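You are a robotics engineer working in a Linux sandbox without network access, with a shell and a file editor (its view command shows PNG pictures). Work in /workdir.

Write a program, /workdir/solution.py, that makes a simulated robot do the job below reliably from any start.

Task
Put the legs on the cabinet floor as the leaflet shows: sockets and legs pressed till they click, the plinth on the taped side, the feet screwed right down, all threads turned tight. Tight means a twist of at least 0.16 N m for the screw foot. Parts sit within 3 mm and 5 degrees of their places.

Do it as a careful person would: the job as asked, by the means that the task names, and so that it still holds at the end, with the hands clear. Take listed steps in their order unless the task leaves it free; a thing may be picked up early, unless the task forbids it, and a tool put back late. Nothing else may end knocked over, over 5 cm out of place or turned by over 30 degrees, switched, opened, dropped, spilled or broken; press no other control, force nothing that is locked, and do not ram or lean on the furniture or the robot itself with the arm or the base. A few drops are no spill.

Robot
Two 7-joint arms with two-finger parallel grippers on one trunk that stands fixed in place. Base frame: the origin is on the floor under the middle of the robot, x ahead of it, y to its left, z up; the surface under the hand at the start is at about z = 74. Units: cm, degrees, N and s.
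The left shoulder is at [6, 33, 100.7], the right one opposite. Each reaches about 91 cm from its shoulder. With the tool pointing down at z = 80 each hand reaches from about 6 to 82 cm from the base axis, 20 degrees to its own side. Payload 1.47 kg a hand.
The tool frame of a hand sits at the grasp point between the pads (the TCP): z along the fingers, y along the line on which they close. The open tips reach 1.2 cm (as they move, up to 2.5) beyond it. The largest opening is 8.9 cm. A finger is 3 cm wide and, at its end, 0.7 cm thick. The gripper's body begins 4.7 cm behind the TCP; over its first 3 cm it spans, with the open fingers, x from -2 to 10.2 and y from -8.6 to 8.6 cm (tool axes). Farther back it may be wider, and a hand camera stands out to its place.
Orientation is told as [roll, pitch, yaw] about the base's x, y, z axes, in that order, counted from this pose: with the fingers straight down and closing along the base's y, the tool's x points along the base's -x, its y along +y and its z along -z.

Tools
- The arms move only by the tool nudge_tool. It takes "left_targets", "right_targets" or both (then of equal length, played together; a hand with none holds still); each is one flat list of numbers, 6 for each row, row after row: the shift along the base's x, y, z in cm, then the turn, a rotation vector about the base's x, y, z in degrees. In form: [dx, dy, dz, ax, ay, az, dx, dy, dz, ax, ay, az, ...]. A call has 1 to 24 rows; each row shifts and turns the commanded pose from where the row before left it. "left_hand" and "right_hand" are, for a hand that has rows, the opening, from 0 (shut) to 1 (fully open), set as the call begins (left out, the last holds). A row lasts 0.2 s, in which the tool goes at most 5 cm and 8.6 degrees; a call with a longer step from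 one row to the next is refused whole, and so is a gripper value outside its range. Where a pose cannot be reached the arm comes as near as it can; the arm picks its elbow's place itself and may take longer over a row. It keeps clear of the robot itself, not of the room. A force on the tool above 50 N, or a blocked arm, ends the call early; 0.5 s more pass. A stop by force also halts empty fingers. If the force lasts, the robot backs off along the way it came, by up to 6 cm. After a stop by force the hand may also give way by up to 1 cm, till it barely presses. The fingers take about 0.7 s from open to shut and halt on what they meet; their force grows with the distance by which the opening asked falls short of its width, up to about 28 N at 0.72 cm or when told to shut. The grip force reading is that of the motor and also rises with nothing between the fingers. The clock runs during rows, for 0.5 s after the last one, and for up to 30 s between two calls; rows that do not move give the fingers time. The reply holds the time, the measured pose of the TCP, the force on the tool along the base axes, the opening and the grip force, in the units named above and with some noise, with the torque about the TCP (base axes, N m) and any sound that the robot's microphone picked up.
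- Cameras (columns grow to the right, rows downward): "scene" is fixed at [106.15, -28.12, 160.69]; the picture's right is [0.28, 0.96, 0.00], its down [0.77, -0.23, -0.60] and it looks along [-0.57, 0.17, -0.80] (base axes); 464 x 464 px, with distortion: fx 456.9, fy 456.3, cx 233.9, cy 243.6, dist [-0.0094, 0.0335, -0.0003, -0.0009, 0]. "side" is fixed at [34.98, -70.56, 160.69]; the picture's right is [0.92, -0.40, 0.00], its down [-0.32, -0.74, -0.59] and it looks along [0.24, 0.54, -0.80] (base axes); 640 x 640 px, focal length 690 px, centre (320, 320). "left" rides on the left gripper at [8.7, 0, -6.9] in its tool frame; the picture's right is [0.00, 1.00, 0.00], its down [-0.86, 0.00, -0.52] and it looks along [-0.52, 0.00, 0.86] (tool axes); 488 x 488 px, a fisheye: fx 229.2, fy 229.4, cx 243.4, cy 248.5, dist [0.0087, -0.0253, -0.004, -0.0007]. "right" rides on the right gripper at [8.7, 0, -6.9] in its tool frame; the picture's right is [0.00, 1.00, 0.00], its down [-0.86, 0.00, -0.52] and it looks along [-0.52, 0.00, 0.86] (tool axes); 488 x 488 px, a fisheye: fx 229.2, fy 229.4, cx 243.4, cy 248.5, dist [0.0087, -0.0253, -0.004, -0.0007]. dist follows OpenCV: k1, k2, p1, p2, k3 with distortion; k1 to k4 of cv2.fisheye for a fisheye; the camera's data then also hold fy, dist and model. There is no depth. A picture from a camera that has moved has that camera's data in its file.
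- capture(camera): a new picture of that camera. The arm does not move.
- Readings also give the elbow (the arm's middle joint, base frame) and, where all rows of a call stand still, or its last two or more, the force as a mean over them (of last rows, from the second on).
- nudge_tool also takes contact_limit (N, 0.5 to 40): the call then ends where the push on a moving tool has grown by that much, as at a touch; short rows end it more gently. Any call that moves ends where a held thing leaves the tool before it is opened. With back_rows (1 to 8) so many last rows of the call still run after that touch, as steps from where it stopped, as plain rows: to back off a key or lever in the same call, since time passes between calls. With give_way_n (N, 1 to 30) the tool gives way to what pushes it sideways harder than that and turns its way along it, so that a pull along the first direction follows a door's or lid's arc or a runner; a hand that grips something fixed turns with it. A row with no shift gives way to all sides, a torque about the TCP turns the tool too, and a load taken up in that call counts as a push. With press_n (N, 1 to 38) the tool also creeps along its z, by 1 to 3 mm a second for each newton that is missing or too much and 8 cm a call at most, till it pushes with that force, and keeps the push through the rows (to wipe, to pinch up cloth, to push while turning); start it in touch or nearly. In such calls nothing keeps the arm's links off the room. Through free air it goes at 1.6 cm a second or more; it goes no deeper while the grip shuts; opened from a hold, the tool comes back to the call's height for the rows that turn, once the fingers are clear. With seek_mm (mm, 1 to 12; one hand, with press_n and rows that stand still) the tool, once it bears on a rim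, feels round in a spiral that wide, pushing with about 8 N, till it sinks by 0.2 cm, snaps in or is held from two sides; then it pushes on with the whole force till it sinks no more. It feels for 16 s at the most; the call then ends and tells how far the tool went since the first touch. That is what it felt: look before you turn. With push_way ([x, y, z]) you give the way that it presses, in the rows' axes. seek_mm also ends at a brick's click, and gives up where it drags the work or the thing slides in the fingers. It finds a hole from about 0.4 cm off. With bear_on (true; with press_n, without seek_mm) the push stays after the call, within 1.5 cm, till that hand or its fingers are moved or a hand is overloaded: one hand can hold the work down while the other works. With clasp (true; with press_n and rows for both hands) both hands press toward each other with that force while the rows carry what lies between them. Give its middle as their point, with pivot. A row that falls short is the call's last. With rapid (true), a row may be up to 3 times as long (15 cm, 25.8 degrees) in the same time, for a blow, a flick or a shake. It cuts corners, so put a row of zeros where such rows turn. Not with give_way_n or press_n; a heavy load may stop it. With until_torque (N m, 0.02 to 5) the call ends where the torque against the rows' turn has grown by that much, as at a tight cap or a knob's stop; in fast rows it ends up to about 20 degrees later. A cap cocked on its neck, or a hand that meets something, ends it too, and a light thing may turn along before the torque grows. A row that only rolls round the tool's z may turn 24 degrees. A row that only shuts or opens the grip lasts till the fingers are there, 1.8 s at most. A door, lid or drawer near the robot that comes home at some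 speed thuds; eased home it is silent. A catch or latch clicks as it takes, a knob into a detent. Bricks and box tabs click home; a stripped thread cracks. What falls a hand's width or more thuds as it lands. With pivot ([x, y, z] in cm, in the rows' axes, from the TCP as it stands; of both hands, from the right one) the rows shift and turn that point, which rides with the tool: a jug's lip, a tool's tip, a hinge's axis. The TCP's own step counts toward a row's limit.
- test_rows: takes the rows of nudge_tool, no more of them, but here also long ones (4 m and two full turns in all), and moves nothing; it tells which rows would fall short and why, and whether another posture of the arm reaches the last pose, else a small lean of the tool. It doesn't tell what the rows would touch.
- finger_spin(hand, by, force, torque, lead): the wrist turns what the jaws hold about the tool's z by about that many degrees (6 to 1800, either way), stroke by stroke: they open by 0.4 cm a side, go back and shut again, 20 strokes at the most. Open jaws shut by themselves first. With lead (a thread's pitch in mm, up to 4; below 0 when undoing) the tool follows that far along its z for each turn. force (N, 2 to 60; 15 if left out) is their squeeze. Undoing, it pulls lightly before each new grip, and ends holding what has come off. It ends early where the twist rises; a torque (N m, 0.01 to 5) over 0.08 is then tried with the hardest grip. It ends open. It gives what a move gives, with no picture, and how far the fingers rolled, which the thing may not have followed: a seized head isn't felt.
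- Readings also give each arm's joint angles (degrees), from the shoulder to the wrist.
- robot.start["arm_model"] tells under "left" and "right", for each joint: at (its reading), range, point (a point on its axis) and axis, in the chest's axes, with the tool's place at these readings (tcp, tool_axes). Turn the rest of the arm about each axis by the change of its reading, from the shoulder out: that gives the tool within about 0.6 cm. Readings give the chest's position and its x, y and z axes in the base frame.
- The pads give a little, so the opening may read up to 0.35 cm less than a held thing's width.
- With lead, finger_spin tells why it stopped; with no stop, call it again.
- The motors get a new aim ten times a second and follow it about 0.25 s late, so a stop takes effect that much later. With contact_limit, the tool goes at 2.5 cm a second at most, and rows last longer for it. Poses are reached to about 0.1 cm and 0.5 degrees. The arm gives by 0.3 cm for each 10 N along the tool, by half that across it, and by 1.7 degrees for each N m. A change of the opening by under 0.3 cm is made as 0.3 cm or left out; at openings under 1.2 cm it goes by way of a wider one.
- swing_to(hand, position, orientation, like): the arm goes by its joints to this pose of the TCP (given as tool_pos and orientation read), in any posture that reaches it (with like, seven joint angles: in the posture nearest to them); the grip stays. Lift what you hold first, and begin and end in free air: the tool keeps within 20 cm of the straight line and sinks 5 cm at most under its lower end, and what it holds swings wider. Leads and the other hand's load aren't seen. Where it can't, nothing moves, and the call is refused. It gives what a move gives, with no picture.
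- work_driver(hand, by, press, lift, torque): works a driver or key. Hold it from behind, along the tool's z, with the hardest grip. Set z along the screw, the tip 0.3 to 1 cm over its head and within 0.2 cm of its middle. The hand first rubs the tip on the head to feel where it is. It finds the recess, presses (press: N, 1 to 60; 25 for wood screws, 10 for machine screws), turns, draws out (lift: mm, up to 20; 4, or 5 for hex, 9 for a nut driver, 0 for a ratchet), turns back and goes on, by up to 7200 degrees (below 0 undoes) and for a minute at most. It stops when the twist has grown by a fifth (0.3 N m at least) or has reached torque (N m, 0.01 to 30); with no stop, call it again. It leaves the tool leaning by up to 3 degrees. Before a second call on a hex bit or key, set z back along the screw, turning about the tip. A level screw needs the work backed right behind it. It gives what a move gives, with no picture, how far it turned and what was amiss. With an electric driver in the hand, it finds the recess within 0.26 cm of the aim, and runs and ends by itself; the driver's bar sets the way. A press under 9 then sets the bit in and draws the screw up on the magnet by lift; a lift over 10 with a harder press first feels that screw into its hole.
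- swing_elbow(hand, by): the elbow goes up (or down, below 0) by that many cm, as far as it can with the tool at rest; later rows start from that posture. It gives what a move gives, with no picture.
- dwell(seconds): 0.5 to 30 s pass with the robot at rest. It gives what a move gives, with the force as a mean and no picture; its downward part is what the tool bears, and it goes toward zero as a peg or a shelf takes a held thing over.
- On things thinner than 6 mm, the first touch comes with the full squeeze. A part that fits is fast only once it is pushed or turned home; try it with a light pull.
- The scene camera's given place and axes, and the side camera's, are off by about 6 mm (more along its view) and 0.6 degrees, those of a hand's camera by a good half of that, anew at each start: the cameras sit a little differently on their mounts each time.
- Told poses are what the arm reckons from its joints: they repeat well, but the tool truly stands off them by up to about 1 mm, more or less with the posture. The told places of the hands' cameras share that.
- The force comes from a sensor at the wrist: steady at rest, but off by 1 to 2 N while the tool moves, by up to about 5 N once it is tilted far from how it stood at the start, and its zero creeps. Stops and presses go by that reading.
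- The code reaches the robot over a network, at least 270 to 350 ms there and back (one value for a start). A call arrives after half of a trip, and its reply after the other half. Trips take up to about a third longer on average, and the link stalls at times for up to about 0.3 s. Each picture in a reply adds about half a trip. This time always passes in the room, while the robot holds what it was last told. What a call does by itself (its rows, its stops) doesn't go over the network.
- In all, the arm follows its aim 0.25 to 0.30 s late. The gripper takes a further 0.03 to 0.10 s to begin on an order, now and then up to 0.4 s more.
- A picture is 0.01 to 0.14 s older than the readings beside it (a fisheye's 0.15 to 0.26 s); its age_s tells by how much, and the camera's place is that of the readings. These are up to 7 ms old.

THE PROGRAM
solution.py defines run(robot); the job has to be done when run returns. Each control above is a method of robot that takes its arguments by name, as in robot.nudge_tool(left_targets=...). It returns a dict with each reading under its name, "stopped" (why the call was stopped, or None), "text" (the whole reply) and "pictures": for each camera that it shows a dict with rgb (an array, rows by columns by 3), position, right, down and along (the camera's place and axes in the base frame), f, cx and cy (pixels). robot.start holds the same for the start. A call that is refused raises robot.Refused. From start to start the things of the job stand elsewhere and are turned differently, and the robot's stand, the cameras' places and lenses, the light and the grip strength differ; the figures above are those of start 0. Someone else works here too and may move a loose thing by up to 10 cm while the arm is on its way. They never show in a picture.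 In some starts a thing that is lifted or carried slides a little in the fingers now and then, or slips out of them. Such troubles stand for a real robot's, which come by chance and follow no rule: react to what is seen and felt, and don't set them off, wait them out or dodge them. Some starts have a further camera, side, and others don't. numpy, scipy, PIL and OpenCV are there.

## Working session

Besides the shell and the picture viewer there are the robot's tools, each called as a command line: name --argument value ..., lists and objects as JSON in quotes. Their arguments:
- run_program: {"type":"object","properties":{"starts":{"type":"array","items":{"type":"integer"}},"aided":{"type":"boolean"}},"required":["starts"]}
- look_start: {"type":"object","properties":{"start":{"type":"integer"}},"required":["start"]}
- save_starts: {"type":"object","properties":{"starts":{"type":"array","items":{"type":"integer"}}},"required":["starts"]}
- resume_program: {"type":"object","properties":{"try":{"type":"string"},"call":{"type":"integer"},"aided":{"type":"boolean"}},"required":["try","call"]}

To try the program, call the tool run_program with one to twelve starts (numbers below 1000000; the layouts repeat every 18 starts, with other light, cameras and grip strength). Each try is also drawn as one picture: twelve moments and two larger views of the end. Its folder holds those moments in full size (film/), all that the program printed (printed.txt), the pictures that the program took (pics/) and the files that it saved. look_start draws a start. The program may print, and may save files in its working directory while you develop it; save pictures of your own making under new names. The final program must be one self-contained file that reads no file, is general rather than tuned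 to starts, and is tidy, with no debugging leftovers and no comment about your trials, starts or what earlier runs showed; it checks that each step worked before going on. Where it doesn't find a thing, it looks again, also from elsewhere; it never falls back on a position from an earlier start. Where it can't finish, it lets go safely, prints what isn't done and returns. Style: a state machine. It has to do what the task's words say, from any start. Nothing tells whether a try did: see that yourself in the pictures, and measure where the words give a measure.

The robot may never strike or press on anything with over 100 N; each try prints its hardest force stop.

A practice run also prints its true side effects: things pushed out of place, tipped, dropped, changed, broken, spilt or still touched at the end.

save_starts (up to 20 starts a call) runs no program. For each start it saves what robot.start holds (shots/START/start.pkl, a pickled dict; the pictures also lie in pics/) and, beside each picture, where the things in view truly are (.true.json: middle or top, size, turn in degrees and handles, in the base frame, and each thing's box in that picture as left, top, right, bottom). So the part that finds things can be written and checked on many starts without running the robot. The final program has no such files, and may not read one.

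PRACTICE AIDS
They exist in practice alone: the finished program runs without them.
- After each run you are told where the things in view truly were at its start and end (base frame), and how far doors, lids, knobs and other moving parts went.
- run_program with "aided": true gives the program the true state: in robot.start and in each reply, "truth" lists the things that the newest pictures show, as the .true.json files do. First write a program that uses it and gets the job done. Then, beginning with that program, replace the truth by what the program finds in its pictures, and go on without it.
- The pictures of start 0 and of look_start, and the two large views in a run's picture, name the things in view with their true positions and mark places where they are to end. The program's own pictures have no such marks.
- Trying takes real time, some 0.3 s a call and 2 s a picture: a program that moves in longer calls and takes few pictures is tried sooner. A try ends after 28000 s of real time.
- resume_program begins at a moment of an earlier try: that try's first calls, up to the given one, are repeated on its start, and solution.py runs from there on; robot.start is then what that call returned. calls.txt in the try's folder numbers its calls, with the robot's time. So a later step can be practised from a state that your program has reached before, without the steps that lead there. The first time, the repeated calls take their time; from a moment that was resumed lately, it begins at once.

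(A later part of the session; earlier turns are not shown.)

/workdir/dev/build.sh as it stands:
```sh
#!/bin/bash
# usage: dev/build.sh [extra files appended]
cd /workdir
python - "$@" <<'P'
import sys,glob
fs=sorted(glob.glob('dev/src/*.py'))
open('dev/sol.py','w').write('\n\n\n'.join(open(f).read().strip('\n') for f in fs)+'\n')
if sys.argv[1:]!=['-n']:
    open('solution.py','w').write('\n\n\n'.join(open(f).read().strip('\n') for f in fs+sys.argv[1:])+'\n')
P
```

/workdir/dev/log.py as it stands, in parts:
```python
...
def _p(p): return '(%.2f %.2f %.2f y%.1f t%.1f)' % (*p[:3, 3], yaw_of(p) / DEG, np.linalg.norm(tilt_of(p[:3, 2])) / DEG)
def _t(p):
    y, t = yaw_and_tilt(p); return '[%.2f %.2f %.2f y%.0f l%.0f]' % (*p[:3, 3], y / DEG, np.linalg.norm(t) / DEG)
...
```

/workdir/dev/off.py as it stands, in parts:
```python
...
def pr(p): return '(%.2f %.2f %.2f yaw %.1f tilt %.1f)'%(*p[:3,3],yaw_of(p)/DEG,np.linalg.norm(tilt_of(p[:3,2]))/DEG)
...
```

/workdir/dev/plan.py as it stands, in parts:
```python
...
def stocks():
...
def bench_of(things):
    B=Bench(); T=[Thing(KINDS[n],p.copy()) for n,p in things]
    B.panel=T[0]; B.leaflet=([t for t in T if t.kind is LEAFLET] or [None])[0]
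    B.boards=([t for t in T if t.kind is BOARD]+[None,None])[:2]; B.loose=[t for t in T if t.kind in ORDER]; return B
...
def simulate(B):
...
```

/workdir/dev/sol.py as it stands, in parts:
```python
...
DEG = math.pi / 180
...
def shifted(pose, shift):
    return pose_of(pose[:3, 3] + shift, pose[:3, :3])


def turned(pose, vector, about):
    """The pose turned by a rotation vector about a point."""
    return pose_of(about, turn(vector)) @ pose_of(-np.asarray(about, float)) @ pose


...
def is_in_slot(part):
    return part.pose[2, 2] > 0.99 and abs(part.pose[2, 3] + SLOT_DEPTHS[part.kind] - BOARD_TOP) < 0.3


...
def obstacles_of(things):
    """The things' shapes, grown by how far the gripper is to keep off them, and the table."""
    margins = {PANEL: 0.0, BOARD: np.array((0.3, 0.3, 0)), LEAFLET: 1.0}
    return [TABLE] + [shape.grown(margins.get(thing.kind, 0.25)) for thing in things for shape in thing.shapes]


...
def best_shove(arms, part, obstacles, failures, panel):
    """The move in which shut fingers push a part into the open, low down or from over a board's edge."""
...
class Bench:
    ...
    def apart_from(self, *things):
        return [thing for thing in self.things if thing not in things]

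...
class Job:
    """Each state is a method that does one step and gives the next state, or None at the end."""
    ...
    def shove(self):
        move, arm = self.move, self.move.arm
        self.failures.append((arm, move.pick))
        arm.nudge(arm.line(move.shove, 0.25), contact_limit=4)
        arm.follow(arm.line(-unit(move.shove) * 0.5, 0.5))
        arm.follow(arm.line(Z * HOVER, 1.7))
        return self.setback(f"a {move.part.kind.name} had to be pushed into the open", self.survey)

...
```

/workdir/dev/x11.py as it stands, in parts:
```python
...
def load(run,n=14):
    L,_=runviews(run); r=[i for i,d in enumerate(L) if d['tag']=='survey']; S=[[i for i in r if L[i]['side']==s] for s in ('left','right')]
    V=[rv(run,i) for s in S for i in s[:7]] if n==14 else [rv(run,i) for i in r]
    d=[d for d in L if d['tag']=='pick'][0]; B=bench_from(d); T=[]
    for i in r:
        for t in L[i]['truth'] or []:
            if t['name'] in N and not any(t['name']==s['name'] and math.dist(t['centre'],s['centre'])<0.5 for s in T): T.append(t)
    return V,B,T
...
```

```bash
cd /workdir/dev; cat src/50_arms.py; cat src/20_models.py
```

```text
# --------------------------------------------------------------------------
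# The arms
# --------------------------------------------------------------------------

UPPER_ARM, FOREARM, FOREARM_BEND = 29.8, 35.1, 12.7 * DEG
WRIST_BACK, WRIST_SIDE, FULL_STRETCH = 24.7, 7.6, UPPER_ARM + FOREARM
MOST_ROWS = 24
OUT_OF_REACH = "out of reach"


class Trouble(Exception):
    """A step did not go as planned."""


def tool_pose(place, yaw, tilt=(0, 0, 0)):
    """The tool turned from straight down, first about the vertical and then by the tilt."""
    return pose_of(place, turn(np.asarray(tilt, float)) @ turn(Z * yaw) @ DOWNWARD)


def yaw_and_tilt(tool):
    tilt = tilt_of(-tool[:3, 2])
    return yaw_of(turn(-tilt) @ tool[:3, :3] @ DOWNWARD), tilt


def way_off(tools):
    """The way nearest to straight up along which open fingers leave what lies between them."""
    closing = tools[..., :3, 1]
    return unit(Z - closing * closing[..., 2:])


class Arm:
    """One arm.  It keeps the commanded pose, from which the robot counts its rows."""

    def __init__(self, link, side):
        self.link, self.side = link, side
        self.outward = 1 if side == "left" else -1
        chest = pose_of(link.reply["chest position"], np.array(link.reply["chest axes"]).T)
        self.shoulder = carry(chest, link.robot.start["arm_model"][side]["point"][0])
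        self.aim = self.pose
        self.camera = Camera()
        self.force_zero = self.torque_zero = np.zeros(3)

    def reading(self, name):
        return np.array(self.link.reply[f"{self.side}_{name}"], float)

    @property
    def pose(self):
        axes = Rotation.from_euler("xyz", self.reading("orientation"), degrees=True).as_matrix()
        return pose_of(self.reading("tool_pos"), axes @ DOWNWARD)

    @property
    def width(self):
        return float(self.reading("width"))

    def wrist_place(self, tools):
        """Where the wrist is from the shoulder for these tool poses: along the tool and across it."""
        way = tools[..., :3, 3] - WRIST_BACK * tools[..., :3, 2] - self.shoulder
        along = (way * tools[..., :3, 2]).sum(axis=-1)
        return along, np.sqrt(np.maximum((way ** 2).sum(axis=-1) - along ** 2, 0)) - WRIST_SIDE

    def stretch(self, tools):
        return np.hypot(*self.wrist_place(tools))

    def wrist_bend(self, tools):
        """The angle between the forearm and the tool with the elbow up; near zero the wrist moves wildly."""
        along, across = self.wrist_place(tools)
        stretch = np.hypot(along, across)
        corner = np.arccos(np.clip((stretch ** 2 + FOREARM ** 2 - UPPER_ARM ** 2) / (2 * FOREARM * stretch), -1, 1))
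        return np.arctan2(across, along) - corner - FOREARM_BEND

    def bearing(self, tools):
        way = tools[..., :3, 3] - WRIST_BACK * tools[..., :3, 2] - self.shoulder
        return np.arctan2(way[..., 1], way[..., 0])

    def roll(self, tools):
        """About the last joint's angle: zero with the camera on the side away from the shoulder."""
        camera, up = tools[..., :3, 0], -tools[..., :3, 2]
        level = camera - camera[..., 2:] / np.maximum(1 + up[..., 2:], 1e-6) * (up + Z)
        return wrap(np.arctan2(level[..., 1], level[..., 0]) - self.bearing(tools))

    def strain(self, tools):
        """How awkward these tool poses are for the arm; infinite for those that it cannot take."""
        stretch = np.maximum(self.stretch(tools), self.stretch(tools + np.outer(np.eye(4)[2], np.eye(4)[3]) * 4))
        lean = np.arccos(np.clip(-tools[..., 2, 2], -1, 1)) / DEG
        bearing, roll = self.bearing(tools), np.abs(self.roll(tools)) / DEG
        aside = np.abs(tools[..., 1, 2] * np.cos(bearing) - tools[..., 0, 2] * np.sin(bearing))
        excesses = (lean / 25, 1.5 * aside, (roll / 140) ** 4, (stretch - 60) / 3, (28 - stretch) / 4,
                    (25 - self.wrist_bend(tools) / DEG) / 12)
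        is_able = (20 < stretch) & (stretch < FULL_STRETCH - 0.8) & (lean < 56) & (roll < 165 - 50 * aside)
        return np.where(is_able, sum(np.maximum(excess, 0) ** 2 for excess in excesses), np.inf)

    def within_reach(self, tool, margin=0.5):
        """The pose, drawn toward the shoulder as far as need be."""
        while self.stretch(tool) > FULL_STRETCH - margin:
            tool = shifted(tool, turn(Z * self.bearing(tool)) @ X * -0.2)
        return tool

    def rolled_pose(self, place, roll, lean=0.0):
        """The tool at a place with this roll, its body leaning toward the shoulder."""
        bearing = self.bearing(tool_pose(place, 0))
        return tool_pose(place, bearing + math.pi + roll, turn(Z * bearing) @ Y * -lean)

    def swing(self, control, **arguments):
        try:
            self.link.call(control, hand=self.side, **arguments)
        except self.link.robot.Refused:
            return
        self.mend_aim()

    def mend_aim(self):
        """Takes the measured pose for the commanded one, if the arm at rest is not where it was sent."""
        if math.dist(self.aim[:3, 3], self.pose[:3, 3]) > 0.2 or np.linalg.norm(turn_between(self.aim, self.pose)) > DEG:
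            self.aim = self.pose

    def regain_posture(self, goal):
        """Swings the tool to a goal nearby, in a posture whose joints are far from their limits."""
        angles = Rotation.from_matrix(goal[:3, :3] @ DOWNWARD).as_euler("xyz", degrees=True)
        last = self.outward * self.roll(goal) / DEG + 20
        self.swing("swing_to", position=goal[:3, 3].tolist(), orientation=angles.tolist(),
                   like=[-75.0, 25.0, 50.0, 115.0, -20.0, 80.0, float(last)])

    def raise_elbow(self):
        """Brings the elbow back up if it has strayed to a side, where the arm might meet the room."""
        ahead = turn(Z * self.bearing(self.aim)) @ X
        if abs(np.cross(ahead, self.reading("elbow") - self.shoulder)[2]) > 8:
            self.swing("swing_elbow", by=15)

    def sweep(self, start, end, is_present=False):
        """Poses from start to end on a straight line, rolling the way that the wrist allows."""
        (yaw, tilt), (end_yaw, end_tilt) = yaw_and_tilt(start), yaw_and_tilt(end)
        roll = self.roll(start)
        if is_present:
            joint = self.outward * self.reading("joint angles")[6] * DEG
            roll = joint + wrap(roll - joint) if abs(roll) > 2 else roll
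        spin = self.bearing(end) + self.roll(end) - self.bearing(start) - roll
        shift = end[:3, 3] - start[:3, 3]
        angle = abs(spin) + np.linalg.norm(end_tilt - tilt)
        count = max(1, math.ceil(max(np.linalg.norm(shift) / 3.5, angle / (8 * DEG))))
        return [tool_pose(start[:3, 3] + shift * part, yaw + spin * part, tilt + (end_tilt - tilt) * part)
                for part in np.arange(1, count + 1) / count]

    def rows(self, poses):
        """Rounded steps from the aim through the poses, each of which makes up for the rounding before it."""
        rows, pose = [], self.aim
        for goal in poses:
            shift, spin = (goal[:3, 3] - pose[:3, 3]).round(2), (turn_between(pose, goal) / DEG).round(1)
            pose = pose_of(pose[:3, 3] + shift, turn(spin * DEG) @ pose[:3, :3])
            rows += shift.tolist() + spin.tolist()
        return rows

    def can_follow(self, poses):
        picks = np.unique(np.linspace(0, len(poses) - 1, MOST_ROWS).round().astype(int))
        try:
            reply = self.link.call("test_rows", **{self.side + "_targets": self.rows([poses[i] for i in picks])})
        except self.link.robot.Refused:
            return False
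        return "fall short" not in reply["text"]

    def nudge(self, poses, width=None, **options):
        """Sets the opening and goes through the poses.  Tells why it stopped, or None."""
        if width is not None:
            options[self.side + "_hand"] = min(1.0, width / WIDEST)
        for first in range(0, len(poses), MOST_ROWS):
            batch = poses[first:first + MOST_ROWS]
            reply = self.link.call("nudge_tool", **{self.side + "_targets": self.rows(batch)}, **options)
            options.pop(self.side + "_hand", None)
            stop = reply["stopped"] or (OUT_OF_REACH if OUT_OF_REACH in reply["text"] else None)
            self.aim = self.pose if stop else batch[-1]
            if stop:
                return stop
        return None

    def follow(self, poses, width=None, **options):
        """Goes through the poses in free air."""
        stop = self.nudge(poses, width, **options)
        if stop:
            raise Trouble(f"the {self.side} arm stopped: {stop}")

    def line(self, shift, step):
        count = max(1, math.ceil(np.linalg.norm(shift) / step))
        return [shifted(self.aim, shift * (row + 1) / count) for row in range(count)]

    def picture(self, screens):
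        """A view taken at rest; the own gripper and the screens hide part of it."""
        self.link.call("dwell", seconds=0.5)
        self.mend_aim()
        return self.view_of(self.link.call("capture", camera=self.side), screens)

    def view_of(self, reply, screens):
        own = [shape.at(self.pose) for shape in finger_shapes(self.width) + PALM]
        return View(reply["pictures"][self.side], self.camera, own + screens)

    @property
    def shapes(self):
        return [shape.at(self.pose) for shape in finger_shapes(self.width) + PALM + WRIST]

    def set_width(self, width):
        self.nudge([self.aim] * 3, width)

    def touch_down(self, depth, force, step=0.4, up=Z):
        """Lowers the tool by the depth at most.  Tells whether it touched something."""
        step = max(step, depth / MOST_ROWS + 1e-6)
        return self.nudge(self.line(-up * depth, step), contact_limit=force) is not None

    def seek(self):
        """Feels round for the hole under the held part.  Tells whether the part sank into it."""
        stop = self.nudge([self.aim] * 3, press_n=12, seek_mm=4, push_way=[0, 0, -1])
        self.aim = self.pose
        return "sank" in str(stop)

    def tare(self):
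        self.force_zero, self.torque_zero = self.reading("force"), self.reading("torque")

    @property
    def force(self):
        return self.reading("force") - self.force_zero

    @property
    def twist(self):
        """The clockwise torque that the tool exerts about the vertical."""
        return (self.reading("torque") - self.torque_zero)[2]

    def bear_down(self, force, floor):
        """Pushes straight down, giving way to the sides, until a click, this force or this height.  Then eases off."""
        clicks = self.link.clicks
        for _ in range(14):
            if self.link.clicks > clicks or self.force[2] > force or self.pose[2, 3] < floor:
                break
            aside, down = np.clip(0.035 * self.force[:2], -0.3, 0.3), min(0.6, (force + 4 - self.force[2]) / 30)
            if self.nudge([shifted(self.aim, (*aside, -down))] * 3):
                break
        self.nudge(paced([self.aim, self.pose]) + [self.pose] * 2)


class Link:
    """The robot's controls, with its latest readings and the clicks that it has heard."""

    def __init__(self, robot):
        self.robot = robot
        self.reply = robot.start
        self.clicks = 0

    def call(self, control, **arguments):
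        reply = getattr(self.robot, control)(**arguments)
        if "left_tool_pos" in reply:
            self.reply = reply
        self.clicks += "snap" in str(reply.get("heard"))
        return reply
# --------------------------------------------------------------------------
# What the things and the gripper look like
# --------------------------------------------------------------------------

TABLE_TOP = 74.0
PANEL_TOP = TABLE_TOP + 1.8
BOARD_TOP = TABLE_TOP + 2.4


@dataclass(eq=False)
class Edge:
    """Points of a border.  The look is a colour channel and 1 if that is higher outside, else -1."""
    points: np.ndarray
    along: np.ndarray
    outward: np.ndarray
    look: tuple

    def facing(self, eye):
        """The part of an edge drawn on a face whose face is turned toward the eye."""
        return self.only((np.cross(self.outward, self.along) * unit(eye - self.points)).sum(axis=1) > 0.45)

    def only(self, keep):
        return Edge(self.points[keep], self.along[keep], self.outward[keep], self.look)


DARK, DIM, GREY = ("glow", 1), ("light", 1), ("warmth", 1)
PALE, HOLE, ORANGE = ("pale", -1), ("pale", 1), ("orange", -1)


def circle_edge(middle, radius, look, count=16):
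    return Edge(ring(count) * radius + middle, np.cross(Z, ring(count)), ring(count), look)


def groove_edges(radius, height, look, count=20):
    rim = ring(count)
    return [Edge(rim * radius + Z * (height + 0.08 * side), np.cross(Z, rim) * -side, np.tile(Z * side, (count, 1)), look)
            for side in (1, -1)]


def rectangle_edge(middle, length, width, look, step=1.5):
    rows = []
    for out, half, span in ((X, length / 2, width), (Y, width / 2, length), (-X, length / 2, width), (-Y, width / 2, length)):
        along, count = np.cross(Z, out), max(2, round(span / step))
        rows += [(middle + out * half + along * span * ((index + 0.5) / count - 0.5), along, out)
                 for index in range(count)]
    return Edge(*map(np.array, zip(*rows)), look)


@dataclass(eq=False)
class Kind:
    """A sort of thing: its solids, the look of their outlines and the edges on its upper faces."""
    name: str
    shapes: list
    looks: list
    edges: list


@dataclass(eq=False)
class Thing:
    kind: Kind
    pose: np.ndarray

    @property
    def shapes(self):
        return [shape.at(self.pose) for shape in self.kind.shapes]

    @property
    def middle(self):
        return carry(self.pose, self.kind.shapes[0].centre)


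def shapes_of(things):
    return [shape for thing in things for shape in thing.shapes]


# The panel's frame lies on its top, with the tape toward -y.  The first two sites are the taped ones.
SITES = [(-9.5, -7.5), (9.5, -7.5), (-9.5, 8.5), (9.5, 8.5)]
PEG_SPACING = 1.6
TAPE_MIDDLE, TAPE_SIZE = (0.0, -11.2), (12.3, 3.3)
HOLES = [(x + side * PEG_SPACING, y) for x, y in SITES for side in (1, -1)]
PANEL = Kind(
    "panel", [Shape((-14, -13.5, -1.8), (14, 13.5, 0))], [],
    [rectangle_edge((0, 0, 0), 28, 27, PALE)] + [circle_edge((x, y, 0), 0.52, HOLE, 10) for x, y in HOLES])

# The round parts stand on their origin, with z up as they are fitted.
SOCKET_HEIGHT, LEG_HEIGHT, FOOT_HEIGHT = 2.8, 7.8, 3.2
LEG_RADIUS, GROOVE_HEIGHT = 1.45, 2.75
THREAD_PITCH, THREAD_LENGTH = 0.2, 1.2
PEG_LENGTH, RIB_CREST = 1.1, ((2.1, 0, 1.0), (2.5, 0, 0.5))
SOCKET = Kind(
    "socket",
    [cylinder(1.96, 0, SOCKET_HEIGHT - 0.18), cylinder(2.88, 0, 0.35), cylinder(1.82, 0, SOCKET_HEIGHT),
     cylinder(0.48, -PEG_LENGTH, 0, PEG_SPACING), cylinder(0.48, -PEG_LENGTH, 0, -PEG_SPACING)],
    [DARK] * 5, [circle_edge((0, 0, SOCKET_HEIGHT - 0.15), 1.47, DIM)])
LEG = Kind(
    "leg", [cylinder(1.43, 0.22, LEG_HEIGHT - 0.22), cylinder(1.25, 0, LEG_HEIGHT)],
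    [GREY] * 2, [circle_edge((0, 0, LEG_HEIGHT), 0.9, DIM)] + groove_edges(1.43, GROOVE_HEIGHT, DIM))
FOOT = Kind(
    "foot", [cylinder(2.36, 2.0, FOOT_HEIGHT - 0.18), cylinder(0.8, 0, 2.0), cylinder(2.2, 2.0, FOOT_HEIGHT)],
    [DARK] * 3, [])

# The plinth stands on its origin, with x along it and the rings toward +y.
PLINTH_HEIGHT, RING_OFFSET, RING_BOTTOM, RING_TOP = 6.8, 4.45, 4.0, 5.0
PLINTH = Kind(
    "plinth",
    [Shape((-14, -0.8, 0), (14, 0.8, PLINTH_HEIGHT))]
    + [cylinder(1.92, RING_BOTTOM, RING_TOP, x, RING_OFFSET) for x, _ in SITES[:2]]
    + [Shape((x - 0.8, 0.8, RING_BOTTOM), (x + 0.8, RING_OFFSET - 1.7, RING_TOP)) for x, _ in SITES[:2]],
    [PALE, ORANGE, ORANGE], [])

# Where each kind of part belongs on the panel.
SEAT_HEIGHTS = {SOCKET: 0.0, LEG: 0.4, FOOT: 6.55}
SEATS = {kind: [pose_of((x, y, height)) for x, y in SITES] for kind, height in SEAT_HEIGHTS.items()}
SEATS[PLINTH] = [pose_of((0, SITES[0][1] - RING_OFFSET, 0))]

# A board's frame lies on its top, with x along the rows of slots in which the parts come.
BOARD = Kind("board", [Shape((-15, -10.5, -2.4), (15, 10.5, 0))], [], [])
SLOT_DEPTHS = {SOCKET: 0.0, LEG: 1.0, FOOT: 1.7, PLINTH: 0.0}
SLOT_ROW = (-11.1, -3.7, 3.7, 11.1)
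BOARD_SLOTS = ([(SOCKET, x, 4.8) for x in SLOT_ROW] + [(LEG, x, -6.0) for x in SLOT_ROW],
               [(FOOT, x, 6.2) for x in SLOT_ROW] + [(PLINTH, 0, -6.45)])

# The leaflet's frame lies at the middle of its lower edge, with x pointing behind it.
LEAFLET_LENGTH, LEAFLET_SLOPE = 29.7, 63 * DEG
LEAFLET = Kind(
    "leaflet",
    [Shape((0, -21, -0.4), (LEAFLET_LENGTH, 21, 0), pose=pose_of(axes=turn(-Y * LEAFLET_SLOPE))),
     Shape((0, -21, 0), (19.3, 21, 0.4))], [PALE, PALE], [])

TABLE = Shape((0, -200, 0), (200, 200, TABLE_TOP))

DOWNWARD = np.diag([-1.0, 1.0, -1.0])
WIDEST = 8.88
CAMERA = pose_of((8.7, 0, -6.9), np.array([[0, 1, 0], [-0.856, 0, -0.517], [-0.517, 0, 0.856]]).T)


def tip_length(width):
    """How far the fingertips reach beyond the TCP."""
    return float(np.interp(width, (0, 1.5, 3.0, 4.0, 5.3, 7.1, 8.9), (2.42, 2.48, 2.48, 2.4, 2.2, 1.83, 1.22)))


def finger_shapes(width):
    tip, inner = tip_length(width), width / 2
    bands = ((inner, inner + 0.75, tip - 1.6, tip), (inner, inner + 1.3, tip - 4.0, tip - 1.6),
             (inner * 0.6, inner + 2.6, tip - 5.4, tip - 3.4), (0, inner + 4.2, -7.7, tip - 5.4))
    return [Shape((-1.5, min(side * near, side * far), back), (1.5, max(side * near, side * far), front))
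            for near, far, back, front in bands for side in (1, -1)]


PALM = [Shape((-2.0, -5.6, -7.7), (2.0, 5.6, -4.7)), Shape((-3.0, -6.4, -11), (3.0, 6.4, -7.7))]
WRIST = [Shape((-3.9, -6.4, -15), (3.9, 6.4, -11)), cylinder(5.2, -30, -15),
         Shape((-8.5, -2.5, -19), (-3.5, 2.5, -12)), Shape((3.9, -1, -15), (9, 1, -10)),
         Shape((-1.9, -1.9, -3.6), (1.9, 1.9, 0), pose=CAMERA)]


@lru_cache(maxsize=None)
def finger_points(width):
    return skin(finger_shapes(width)[:4], 0.8)


@lru_cache(maxsize=None)
def body_points(width):
    return np.concatenate([skin(finger_shapes(width)[4:] + PALM, 1.9), skin(WRIST, 2.8)])
```

```bash
cd /workdir/dev; cat > x30.py <<'E'
"""all layouts, with jitter on the loose (fallen) part"""
from plan import *
S=stocks(); S[15]=pickle.load(open('v/s105.pkl','rb'))
rng=np.random.default_rng(1)
for lay in [int(a) for a in sys.argv[1:]] or sorted(S):
    B=bench_of(S[lay]); odd=[p for p in B.loose if not is_in_slot(p)]
    print(lay,[(p.kind.name,pr(p.pose)) for p in odd],flush=True)
    for k in range(4 if odd else 1):
        B=bench_of(S[lay])
        for p in B.loose:
            if not is_in_slot(p) and k:
                p.pose=turned(shifted(p.pose,np.r_[rng.normal(0,0.1,2),0]),Z*rng.normal(0,1.5)*DEG,p.middle)
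        t=time.time(); print('   ','; '.join(o for o in simulate(B) if not o.startswith('stroke2')),'(%.0fs)'%(time.time()-t),flush=True)
E
(timeout 560 python3 x30.py 0 1 2 3 4 5 6 7 8 > v/x30a.txt 2>&1 &) ; timeout 560 python3 x30.py 9 10 11 12 13 14 15 16 17 > v/x30b.txt 2>&1; sleep 5; cat v/x30a.txt v/x30b.txt
```

```text
0 [('leg', '(75.37 18.43 75.43 yaw 83.9 tilt 90.0)')]
    l-L c3 l10>0 r9>38; l2R c10 l48>42 r86>2; stroke300 l0; stroke300 l0; stroke300 l0 (25s)
    l-L c3 l10>0 r9>38; l2R c10 l48>42 r86>2; stroke300 l0; stroke300 l0; stroke300 l0 (25s)
    l-L c3 l10>0 r10>38; l2R c10 l48>42 r86>2; stroke300 l0; stroke300 l0; stroke300 l0 (25s)
    l-L c3 l10>0 r9>38; l2R c10 l48>42 r86>2; stroke300 l0; stroke300 l0; stroke300 l0 (27s)
1 [('leg', '(85.24 17.96 75.43 yaw 94.5 tilt 90.0)')]
    s3L c4 l25>25 r-3>35; l-L c6 l30>10 r14>69; l3R c11 l54>36 r-101>95; f2L c3 l20>20 r-1>-2; stroke140 l20; stroke300 l0 (33s)
    s3L c4 l25>25 r-3>35; l-L c6 l30>10 r15>69; l3R c11 l54>36 r-101>95; f2L c3 l20>20 r-1>-2; stroke140 l20; stroke300 l0 (34s)
    s3L c4 l25>25 r-3>35; l-L c6 l30>10 r13>69; l3R c11 l54>36 r-101>95; f2L c3 l20>20 r-1>-2; stroke140 l20; stroke300 l0 (33s)
    s3L c4 l25>25 r-3>35; l-L c6 l30>10 r14>69; l3R c11 l54>36 r-101>95; f2L c3 l20>20 r-1>-2; stroke140 l20; stroke300 l0 (32s)
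2 [('leg', '(81.75 2.57 75.43 yaw -104.9 tilt 90.0)')]
    l-L c8 l30>20 r11>44; l1R c10 l54>36 r95>3; stroke300 l0 (25s)
    l-L c8 l30>20 r11>44; l1R c10 l54>36 r95>3; stroke300 l0 (24s)
    l-L c8 l30>20 r13>44; l1R c10 l54>36 r95>3; stroke300 l0 (24s)
    l1R c14 l40>50 r63>31; stroke300 l0 (14s)
3 [('leg', '(80.63 8.37 75.43 yaw 102.6 tilt 90.0)')]
    l-L c5 l20>10 r31>66; l1R c11 l40>50 r-107>36; stroke300 l0; stroke300 l0 (23s)
    l-L c5 l20>10 r31>66; l1R c11 l40>50 r-107>36; stroke300 l0; stroke300 l0 (24s)
    l-L c5 l20>10 r31>66; l1R c11 l40>50 r-107>36; stroke300 l0; stroke300 l0 (23s)
    l-L c5 l20>10 r32>66; l1R c11 l40>50 r-107>36; stroke300 l0; stroke300 l0 (24s)
4 [('leg', '(89.77 12.58 75.43 yaw -122.3 tilt 90.0)')]
    s2L c6 l30>30 r13>33; s3R c3 l20>20 r-47>-7; l-L c10 l40>20 r-19>17; l2R c11 l48>42 r68>-118; f2R c4 l25>25 r26>0; stroke100 l30; stroke130 l25; stroke300 l0 (25s)
    s2L c6 l30>30 r13>33; s3R c3 l20>20 r-47>-7; l-L c10 l40>20 r-19>17; l2R c11 l48>42 r68>-118; f2R c4 l25>25 r26>0; stroke100 l30; stroke130 l25; stroke300 l0 (24s)
    s2L c6 l30>30 r13>33; s3R c3 l20>20 r-47>-7; l-L c10 l40>20 r-21>17; l2R c11 l48>42 r68>-118; f2R c4 l25>25 r26>0; stroke100 l30; stroke130 l25; stroke300 l0 (24s)
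    s2L c6 l30>30 r13>33; s3R c3 l20>20 r-47>-7; l-L c10 l40>20 r-20>17; l2R c11 l48>42 r68>-118; f2R c4 l25>25 r26>0; stroke100 l30; stroke130 l25; stroke300 l0 (24s)
5 [('leg', '(81.03 11.10 75.43 yaw 72.2 tilt 90.0)')]
    l-L c5 l20>0 r-4>-105; l0R c10 l48>42 r120>1; stroke300 l0 (24s)
9 [('leg', '(85.82 21.19 75.43 yaw -88.2 tilt 90.0)'), ('foot', '(79.53 -30.18 74.61 yaw 5.5 tilt 50.0)')]
    s2R c3 l20>20 r42>-8; l-L c8 l30>10 r15>30; l0R c11 l54>36 r81>-118; f-R c4 l15>15 r3>-101; f0R c3 l20>30 r-86>0; stroke120 l25; stroke300 l0 (56s)
    s2R c3 l20>20 r42>-8; l-L c8 l30>10 r15>30; l0R c11 l54>36 r81>-118; f-R c5 l15>15 r4>-101; f0R c3 l20>30 r-86>0; stroke120 l25; stroke300 l0 (59s)
    s2R c3 l20>20 r42>-8; l-L c6 l30>10 r15>52; l0R c11 l54>36 r101>-118; f-R c5 l15>15 r4>-101; f0R c3 l20>30 r-86>0; stroke120 l25; stroke300 l0 (67s)
    s2R c3 l20>20 r42>-8; l-L c6 l30>10 r14>52; l0R c11 l54>36 r101>-118; f-R c4 l15>15 r3>-101; f0R c3 l20>30 r-86>0; stroke120 l25; stroke300 l0 (65s)
10 [('leg', '(79.59 15.49 75.43 yaw -94.0 tilt 90.0)')]
    l-L c4 l20>10 r13>37; l1R c10 l48>42 r87>4; stroke300 l0 (23s)
    l-L c4 l20>10 r13>37; l1R c10 l48>42 r87>4; stroke300 l0 (23s)
    l-L c4 l20>10 r15>37; l1R c10 l48>42 r87>4; stroke300 l0 (23s)
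    l-L c5 l20>10 r13>37; l1R c10 l48>42 r87>4; stroke300 l0 (24s)
11 [('foot', '(74.23 -39.72 74.00 yaw 0.0 tilt 0.0)')]
    stroke300 l0 (14s)
    stroke300 l0 (14s)
    stroke300 l0 (14s)
    stroke300 l0 (13s)
12 [('leg', '(72.11 10.34 75.43 yaw 35.6 tilt 90.0)')]
    l-L c6 l15>15 r55>-33; l1R c10 l48>42 r108>3; stroke300 l0 (25s)
    l-L c6 l15>15 r55>-33; l1R c10 l48>42 r108>3; stroke300 l0 (25s)
    l-L c6 l15>15 r54>-33; l1R c10 l48>42 r108>3; stroke300 l0 (25s)
    l-L c6 l15>15 r54>-33; l1R c10 l48>42 r108>3; stroke300 l0 (25s)
13 [('leg', '(73.80 13.62 75.43 yaw 75.8 tilt 90.0)')]
    l-L c8 l30>0 r-1>27; l2L c10 l54>36 r-83>1 (37s)
```

```bash
cd /workdir/dev; (timeout 1500 python3 x30.py 15 6 7 8 14 16 17 > v/x30c.txt 2>&1 &)
cat > e_shove.py <<'E'
_choose = Job.choose
def choose_(self):
    self.n_sh = getattr(self, 'n_sh', 0) + 1
    odd = [p for p in self.bench.loose if not is_in_slot(p)]
    print('odd', [(p.kind.name, _p(p.pose)) for p in odd])
    if self.n_sh > 1 or not odd: return None
    p = odd[-1]
    t = time.time()
    self.move = m = best_shove(self.arms, p, obstacles_of(self.bench.apart_from(p)), self.failures, self.bench.panel)
    print('shove', m and (m.arm.side, _t(m.pick), m.shove.round(1), round(m.cost, 1)), '%.1fs' % (time.time() - t))
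    return self.approach if m else None
Job.choose = choose_
E
./build.sh dev/log.py dev/e_shove.py
```

```text
(no output)
```

run_program --starts '[15,12,9]' --aided true

```text
start 15: the program ran to its end; ended at 287 s after 151 calls; force stops 0; side effects: none; picture: runs/020_start15/film.png
truly, at the start (base frame, cm): cabinet floor panel middle [49.2, -18.3, 74.9], turned -101.0 degrees; plinth board middle [51.5, -51.1, 79.8], turned 0.0 degrees; leg socket middle [42.4, 16.0, 77.2], turned -90.0 degrees; cabinet leg middle [42.5, 5.2, 79.3], turned -90.0 degrees; screw foot middle [40.4, -41.3, 76.3], turned -90.0 degrees; leg socket middle [49.8, 16.1, 77.2], turned -90.0 degrees; cabinet leg middle [49.9, 5.3, 79.3], turned -90.0 degrees; screw foot middle [47.8, -41.3, 76.3], turned -90.0 degrees; leg socket middle [57.2, 16.1, 77.2], turned -90.0 degrees; cabinet leg middle [57.3, 5.3, 79.3], turned -90.0 degrees; screw foot middle [55.2, -41.3, 76.3], turned -90.0 degrees; leg socket middle [64.6, 16.2, 77.2], turned -90.0 degrees; cabinet leg middle [71.8, 15.6, 75.4], turned 30.0 degrees; screw foot middle [62.6, -41.3, 76.3], turned -90.0 degrees; leg board middle [53.6, 11.3, 75.2], turned -90.0 degrees; foot board middle [51.5, -47.5, 76.1], turned -90.0 degrees
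truly, at the end (base frame, cm): cabinet floor panel middle [49.2, -18.3, 74.9], turned -101.0 degrees; plinth board middle [51.5, -51.1, 79.8], turned 0.0 degrees; leg socket middle [42.4, 16.0, 77.2], turned -90.0 degrees; cabinet leg middle [42.5, 5.2, 79.3], turned -90.0 degrees; screw foot middle [40.4, -41.3, 76.3], turned -90.0 degrees; leg socket middle [49.8, 16.1, 77.2], turned -90.0 degrees; cabinet leg middle [49.9, 5.3, 79.3], turned -90.0 degrees; screw foot middle [47.8, -41.3, 76.3], turned -90.0 degrees; leg socket middle [57.2, 16.1, 77.2], turned -90.0 degrees; cabinet leg middle [57.3, 5.3, 79.3], turned -90.0 degrees; screw foot middle [55.2, -41.3, 76.3], turned -90.0 degrees; leg socket middle [64.6, 16.2, 77.2], turned -90.0 degrees; cabinet leg middle [73.4, 18.5, 75.4], turned 56.0 degrees; screw foot middle [62.6, -41.3, 76.3], turned -90.0 degrees; foot board middle [51.5, -47.5, 76.1], turned -90.0 degrees
odd [('leg', '(69.85 18.97 75.43 y-60.1 t90.0)')]
shove ('left', '[70.39 10.71 77.21 y165 l22]', array([3. , 4.3, 0. ]), np.float64(-4.2)) 14.8s
86 Setback: a leg had to be pushed into the open
odd [('leg', '(70.08 20.61 75.43 y-34.6 t90.0)'), ('foot', '(34.25 -68.02 74.36 y-179.9 t40.8)')]
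Not fitted home: 4 x socket, 4 x leg, 1 x plinth, 4 x foot

start 12: the program ran to its end; ended at 273 s after 147 calls; force stops 0; side effects: none; picture: runs/020_start12/film.png
truly, at the start (base frame, cm): cabinet floor panel middle [59.6, -13.3, 74.9], turned -92.0 degrees; plinth board middle [55.5, -45.9, 79.8], turned -3.0 degrees; leg socket middle [45.4, 19.3, 77.2], turned -90.0 degrees; cabinet leg middle [45.4, 8.5, 79.3], turned -90.0 degrees; screw foot middle [44.9, -35.6, 76.3], turned -93.0 degrees; leg socket middle [52.8, 19.3, 77.2], turned -90.0 degrees; cabinet leg middle [52.8, 8.5, 79.3], turned -90.0 degrees; screw foot middle [52.3, -36.0, 76.3], turned -93.0 degrees; leg socket middle [60.2, 19.3, 77.2], turned -90.0 degrees; cabinet leg middle [60.2, 8.5, 79.3], turned -90.0 degrees; screw foot middle [59.7, -36.3, 76.3], turned -93.0 degrees; leg socket middle [67.6, 19.3, 77.2], turned -90.0 degrees; cabinet leg middle [75.4, 12.7, 75.4], turned 126.0 degrees; screw foot middle [67.1, -36.7, 76.3], turned -93.0 degrees; leg board middle [56.5, 14.5, 75.2], turned -90.0 degrees; foot board middle [55.7, -42.3, 76.1], turned -93.0 degrees
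truly, at the end (base frame, cm): cabinet floor panel middle [59.6, -13.3, 74.9], turned -92.0 degrees; plinth board middle [55.5, -45.9, 79.8], turned -3.0 degrees; leg socket middle [45.4, 19.3, 77.2], turned -90.0 degrees; cabinet leg middle [45.4, 8.5, 79.3], turned -90.0 degrees; screw foot middle [44.9, -35.6, 76.3], turned -93.0 degrees; leg socket middle [52.8, 19.3, 77.2], turned -90.0 degrees; cabinet leg middle [52.8, 8.5, 79.3], turned -90.0 degrees; screw foot middle [52.3, -36.0, 76.3], turned -93.0 degrees; leg socket middle [60.2, 19.3, 77.2], turned -90.0 degrees; cabinet leg middle [60.2, 8.5, 79.3], turned -90.0 degrees; screw foot middle [59.7, -36.3, 76.3], turned -93.0 degrees; leg socket middle [67.6, 19.3, 77.2], turned -90.0 degrees; cabinet leg middle [76.4, 10.7, 75.4], turned 95.0 degrees; screw foot middle [67.1, -36.7, 76.3], turned -93.0 degrees; foot board middle [55.7, -42.3, 76.1], turned -93.0 degrees; leg board middle [56.5, 14.5, 75.2], turned -90.0 degrees
odd [('leg', '(72.15 10.34 75.43 y35.6 t90.0)')]
shove ('left', '[73.43 16.64 77.21 y164 l22]', array([ 4.3, -3. ,  0. ]), np.float64(-5.4)) 7.2s
83 Setback: a leg had to be pushed into the open
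odd [('leg', '(72.39 10.37 75.43 y4.5 t90.0)')]
Not fitted home: 4 x socket, 4 x leg, 1 x plinth, 4 x foot

start 9: the program ran to its end; ended at 280 s after 145 calls; force stops 0; side effects: none; picture: runs/020_start9/film.png
truly, at the start (base frame, cm): cabinet floor panel middle [64.9, -9.3, 74.9], turned -174.0 degrees; plinth board middle [64.5, -41.2, 79.8], turned 2.0 degrees; leg socket middle [56.7, 25.0, 77.2], turned -93.0 degrees; cabinet leg middle [56.2, 14.2, 79.3], turned -93.0 degrees; screw foot middle [53.0, -31.9, 76.3], turned -88.0 degrees; leg socket middle [64.1, 24.6, 77.2], turned -93.0 degrees; cabinet leg middle [63.6, 13.8, 79.3], turned -93.0 degrees; screw foot middle [60.4, -31.6, 76.3], turned -88.0 degrees; leg socket middle [71.5, 24.2, 77.2], turned -93.0 degrees; cabinet leg middle [71.0, 13.4, 79.3], turned -93.0 degrees; screw foot middle [67.8, -31.3, 76.3], turned -88.0 degrees; leg socket middle [78.9, 23.8, 77.2], turned -93.0 degrees; cabinet leg middle [86.0, 17.5, 75.4], turned 2.0 degrees; screw foot middle [80.9, -30.0, 75.6], turned -158.0 degrees; leg board middle [67.6, 19.6, 75.2], turned -93.0 degrees; foot board middle [64.3, -37.7, 76.1], turned -88.0 degrees
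truly, at the end (base frame, cm): cabinet floor panel middle [64.9, -9.3, 74.9], turned -174.0 degrees; plinth board middle [64.5, -41.2, 79.8], turned 2.0 degrees; leg socket middle [56.7, 25.0, 77.2], turned -93.0 degrees; cabinet leg middle [56.2, 14.2, 79.3], turned -93.0 degrees; screw foot middle [53.0, -31.9, 76.3], turned -88.0 degrees; leg socket middle [64.1, 24.6, 77.2], turned -93.0 degrees; cabinet leg middle [63.6, 13.8, 79.3], turned -93.0 degrees; screw foot middle [60.4, -31.6, 76.3], turned -88.0 degrees; leg socket middle [71.5, 24.2, 77.2], turned -93.0 degrees; cabinet leg middle [71.0, 13.4, 79.3], turned -93.0 degrees; screw foot middle [67.8, -31.3, 76.3], turned -88.0 degrees; leg socket middle [78.9, 23.8, 77.2], turned -93.0 degrees; cabinet leg middle [86.0, 17.5, 75.4], turned 2.0 degrees; screw foot middle [82.4, -32.8, 75.6], turned -179.0 degrees; foot board middle [64.3, -37.7, 76.1], turned -88.0 degrees
odd [('leg', '(85.88 21.26 75.43 y91.1 t90.0)'), ('foot', '(79.54 -30.16 74.61 y5.4 t50.0)')]
shove ('right', '[77.06 -27.58 79.51 y-178 l22]', array([ 4.3, -3. ,  0. ]), np.float64(-6.7)) 2.9s
81 Setback: a foot had to be pushed into the open
odd [('leg', '(85.85 21.28 75.43 y91.4 t90.0)'), ('foot', '(81.10 -32.46 74.61 y-16.9 t50.0)')]
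Not fitted home: 4 x socket, 4 x leg, 1 x plinth, 4 x foot
```

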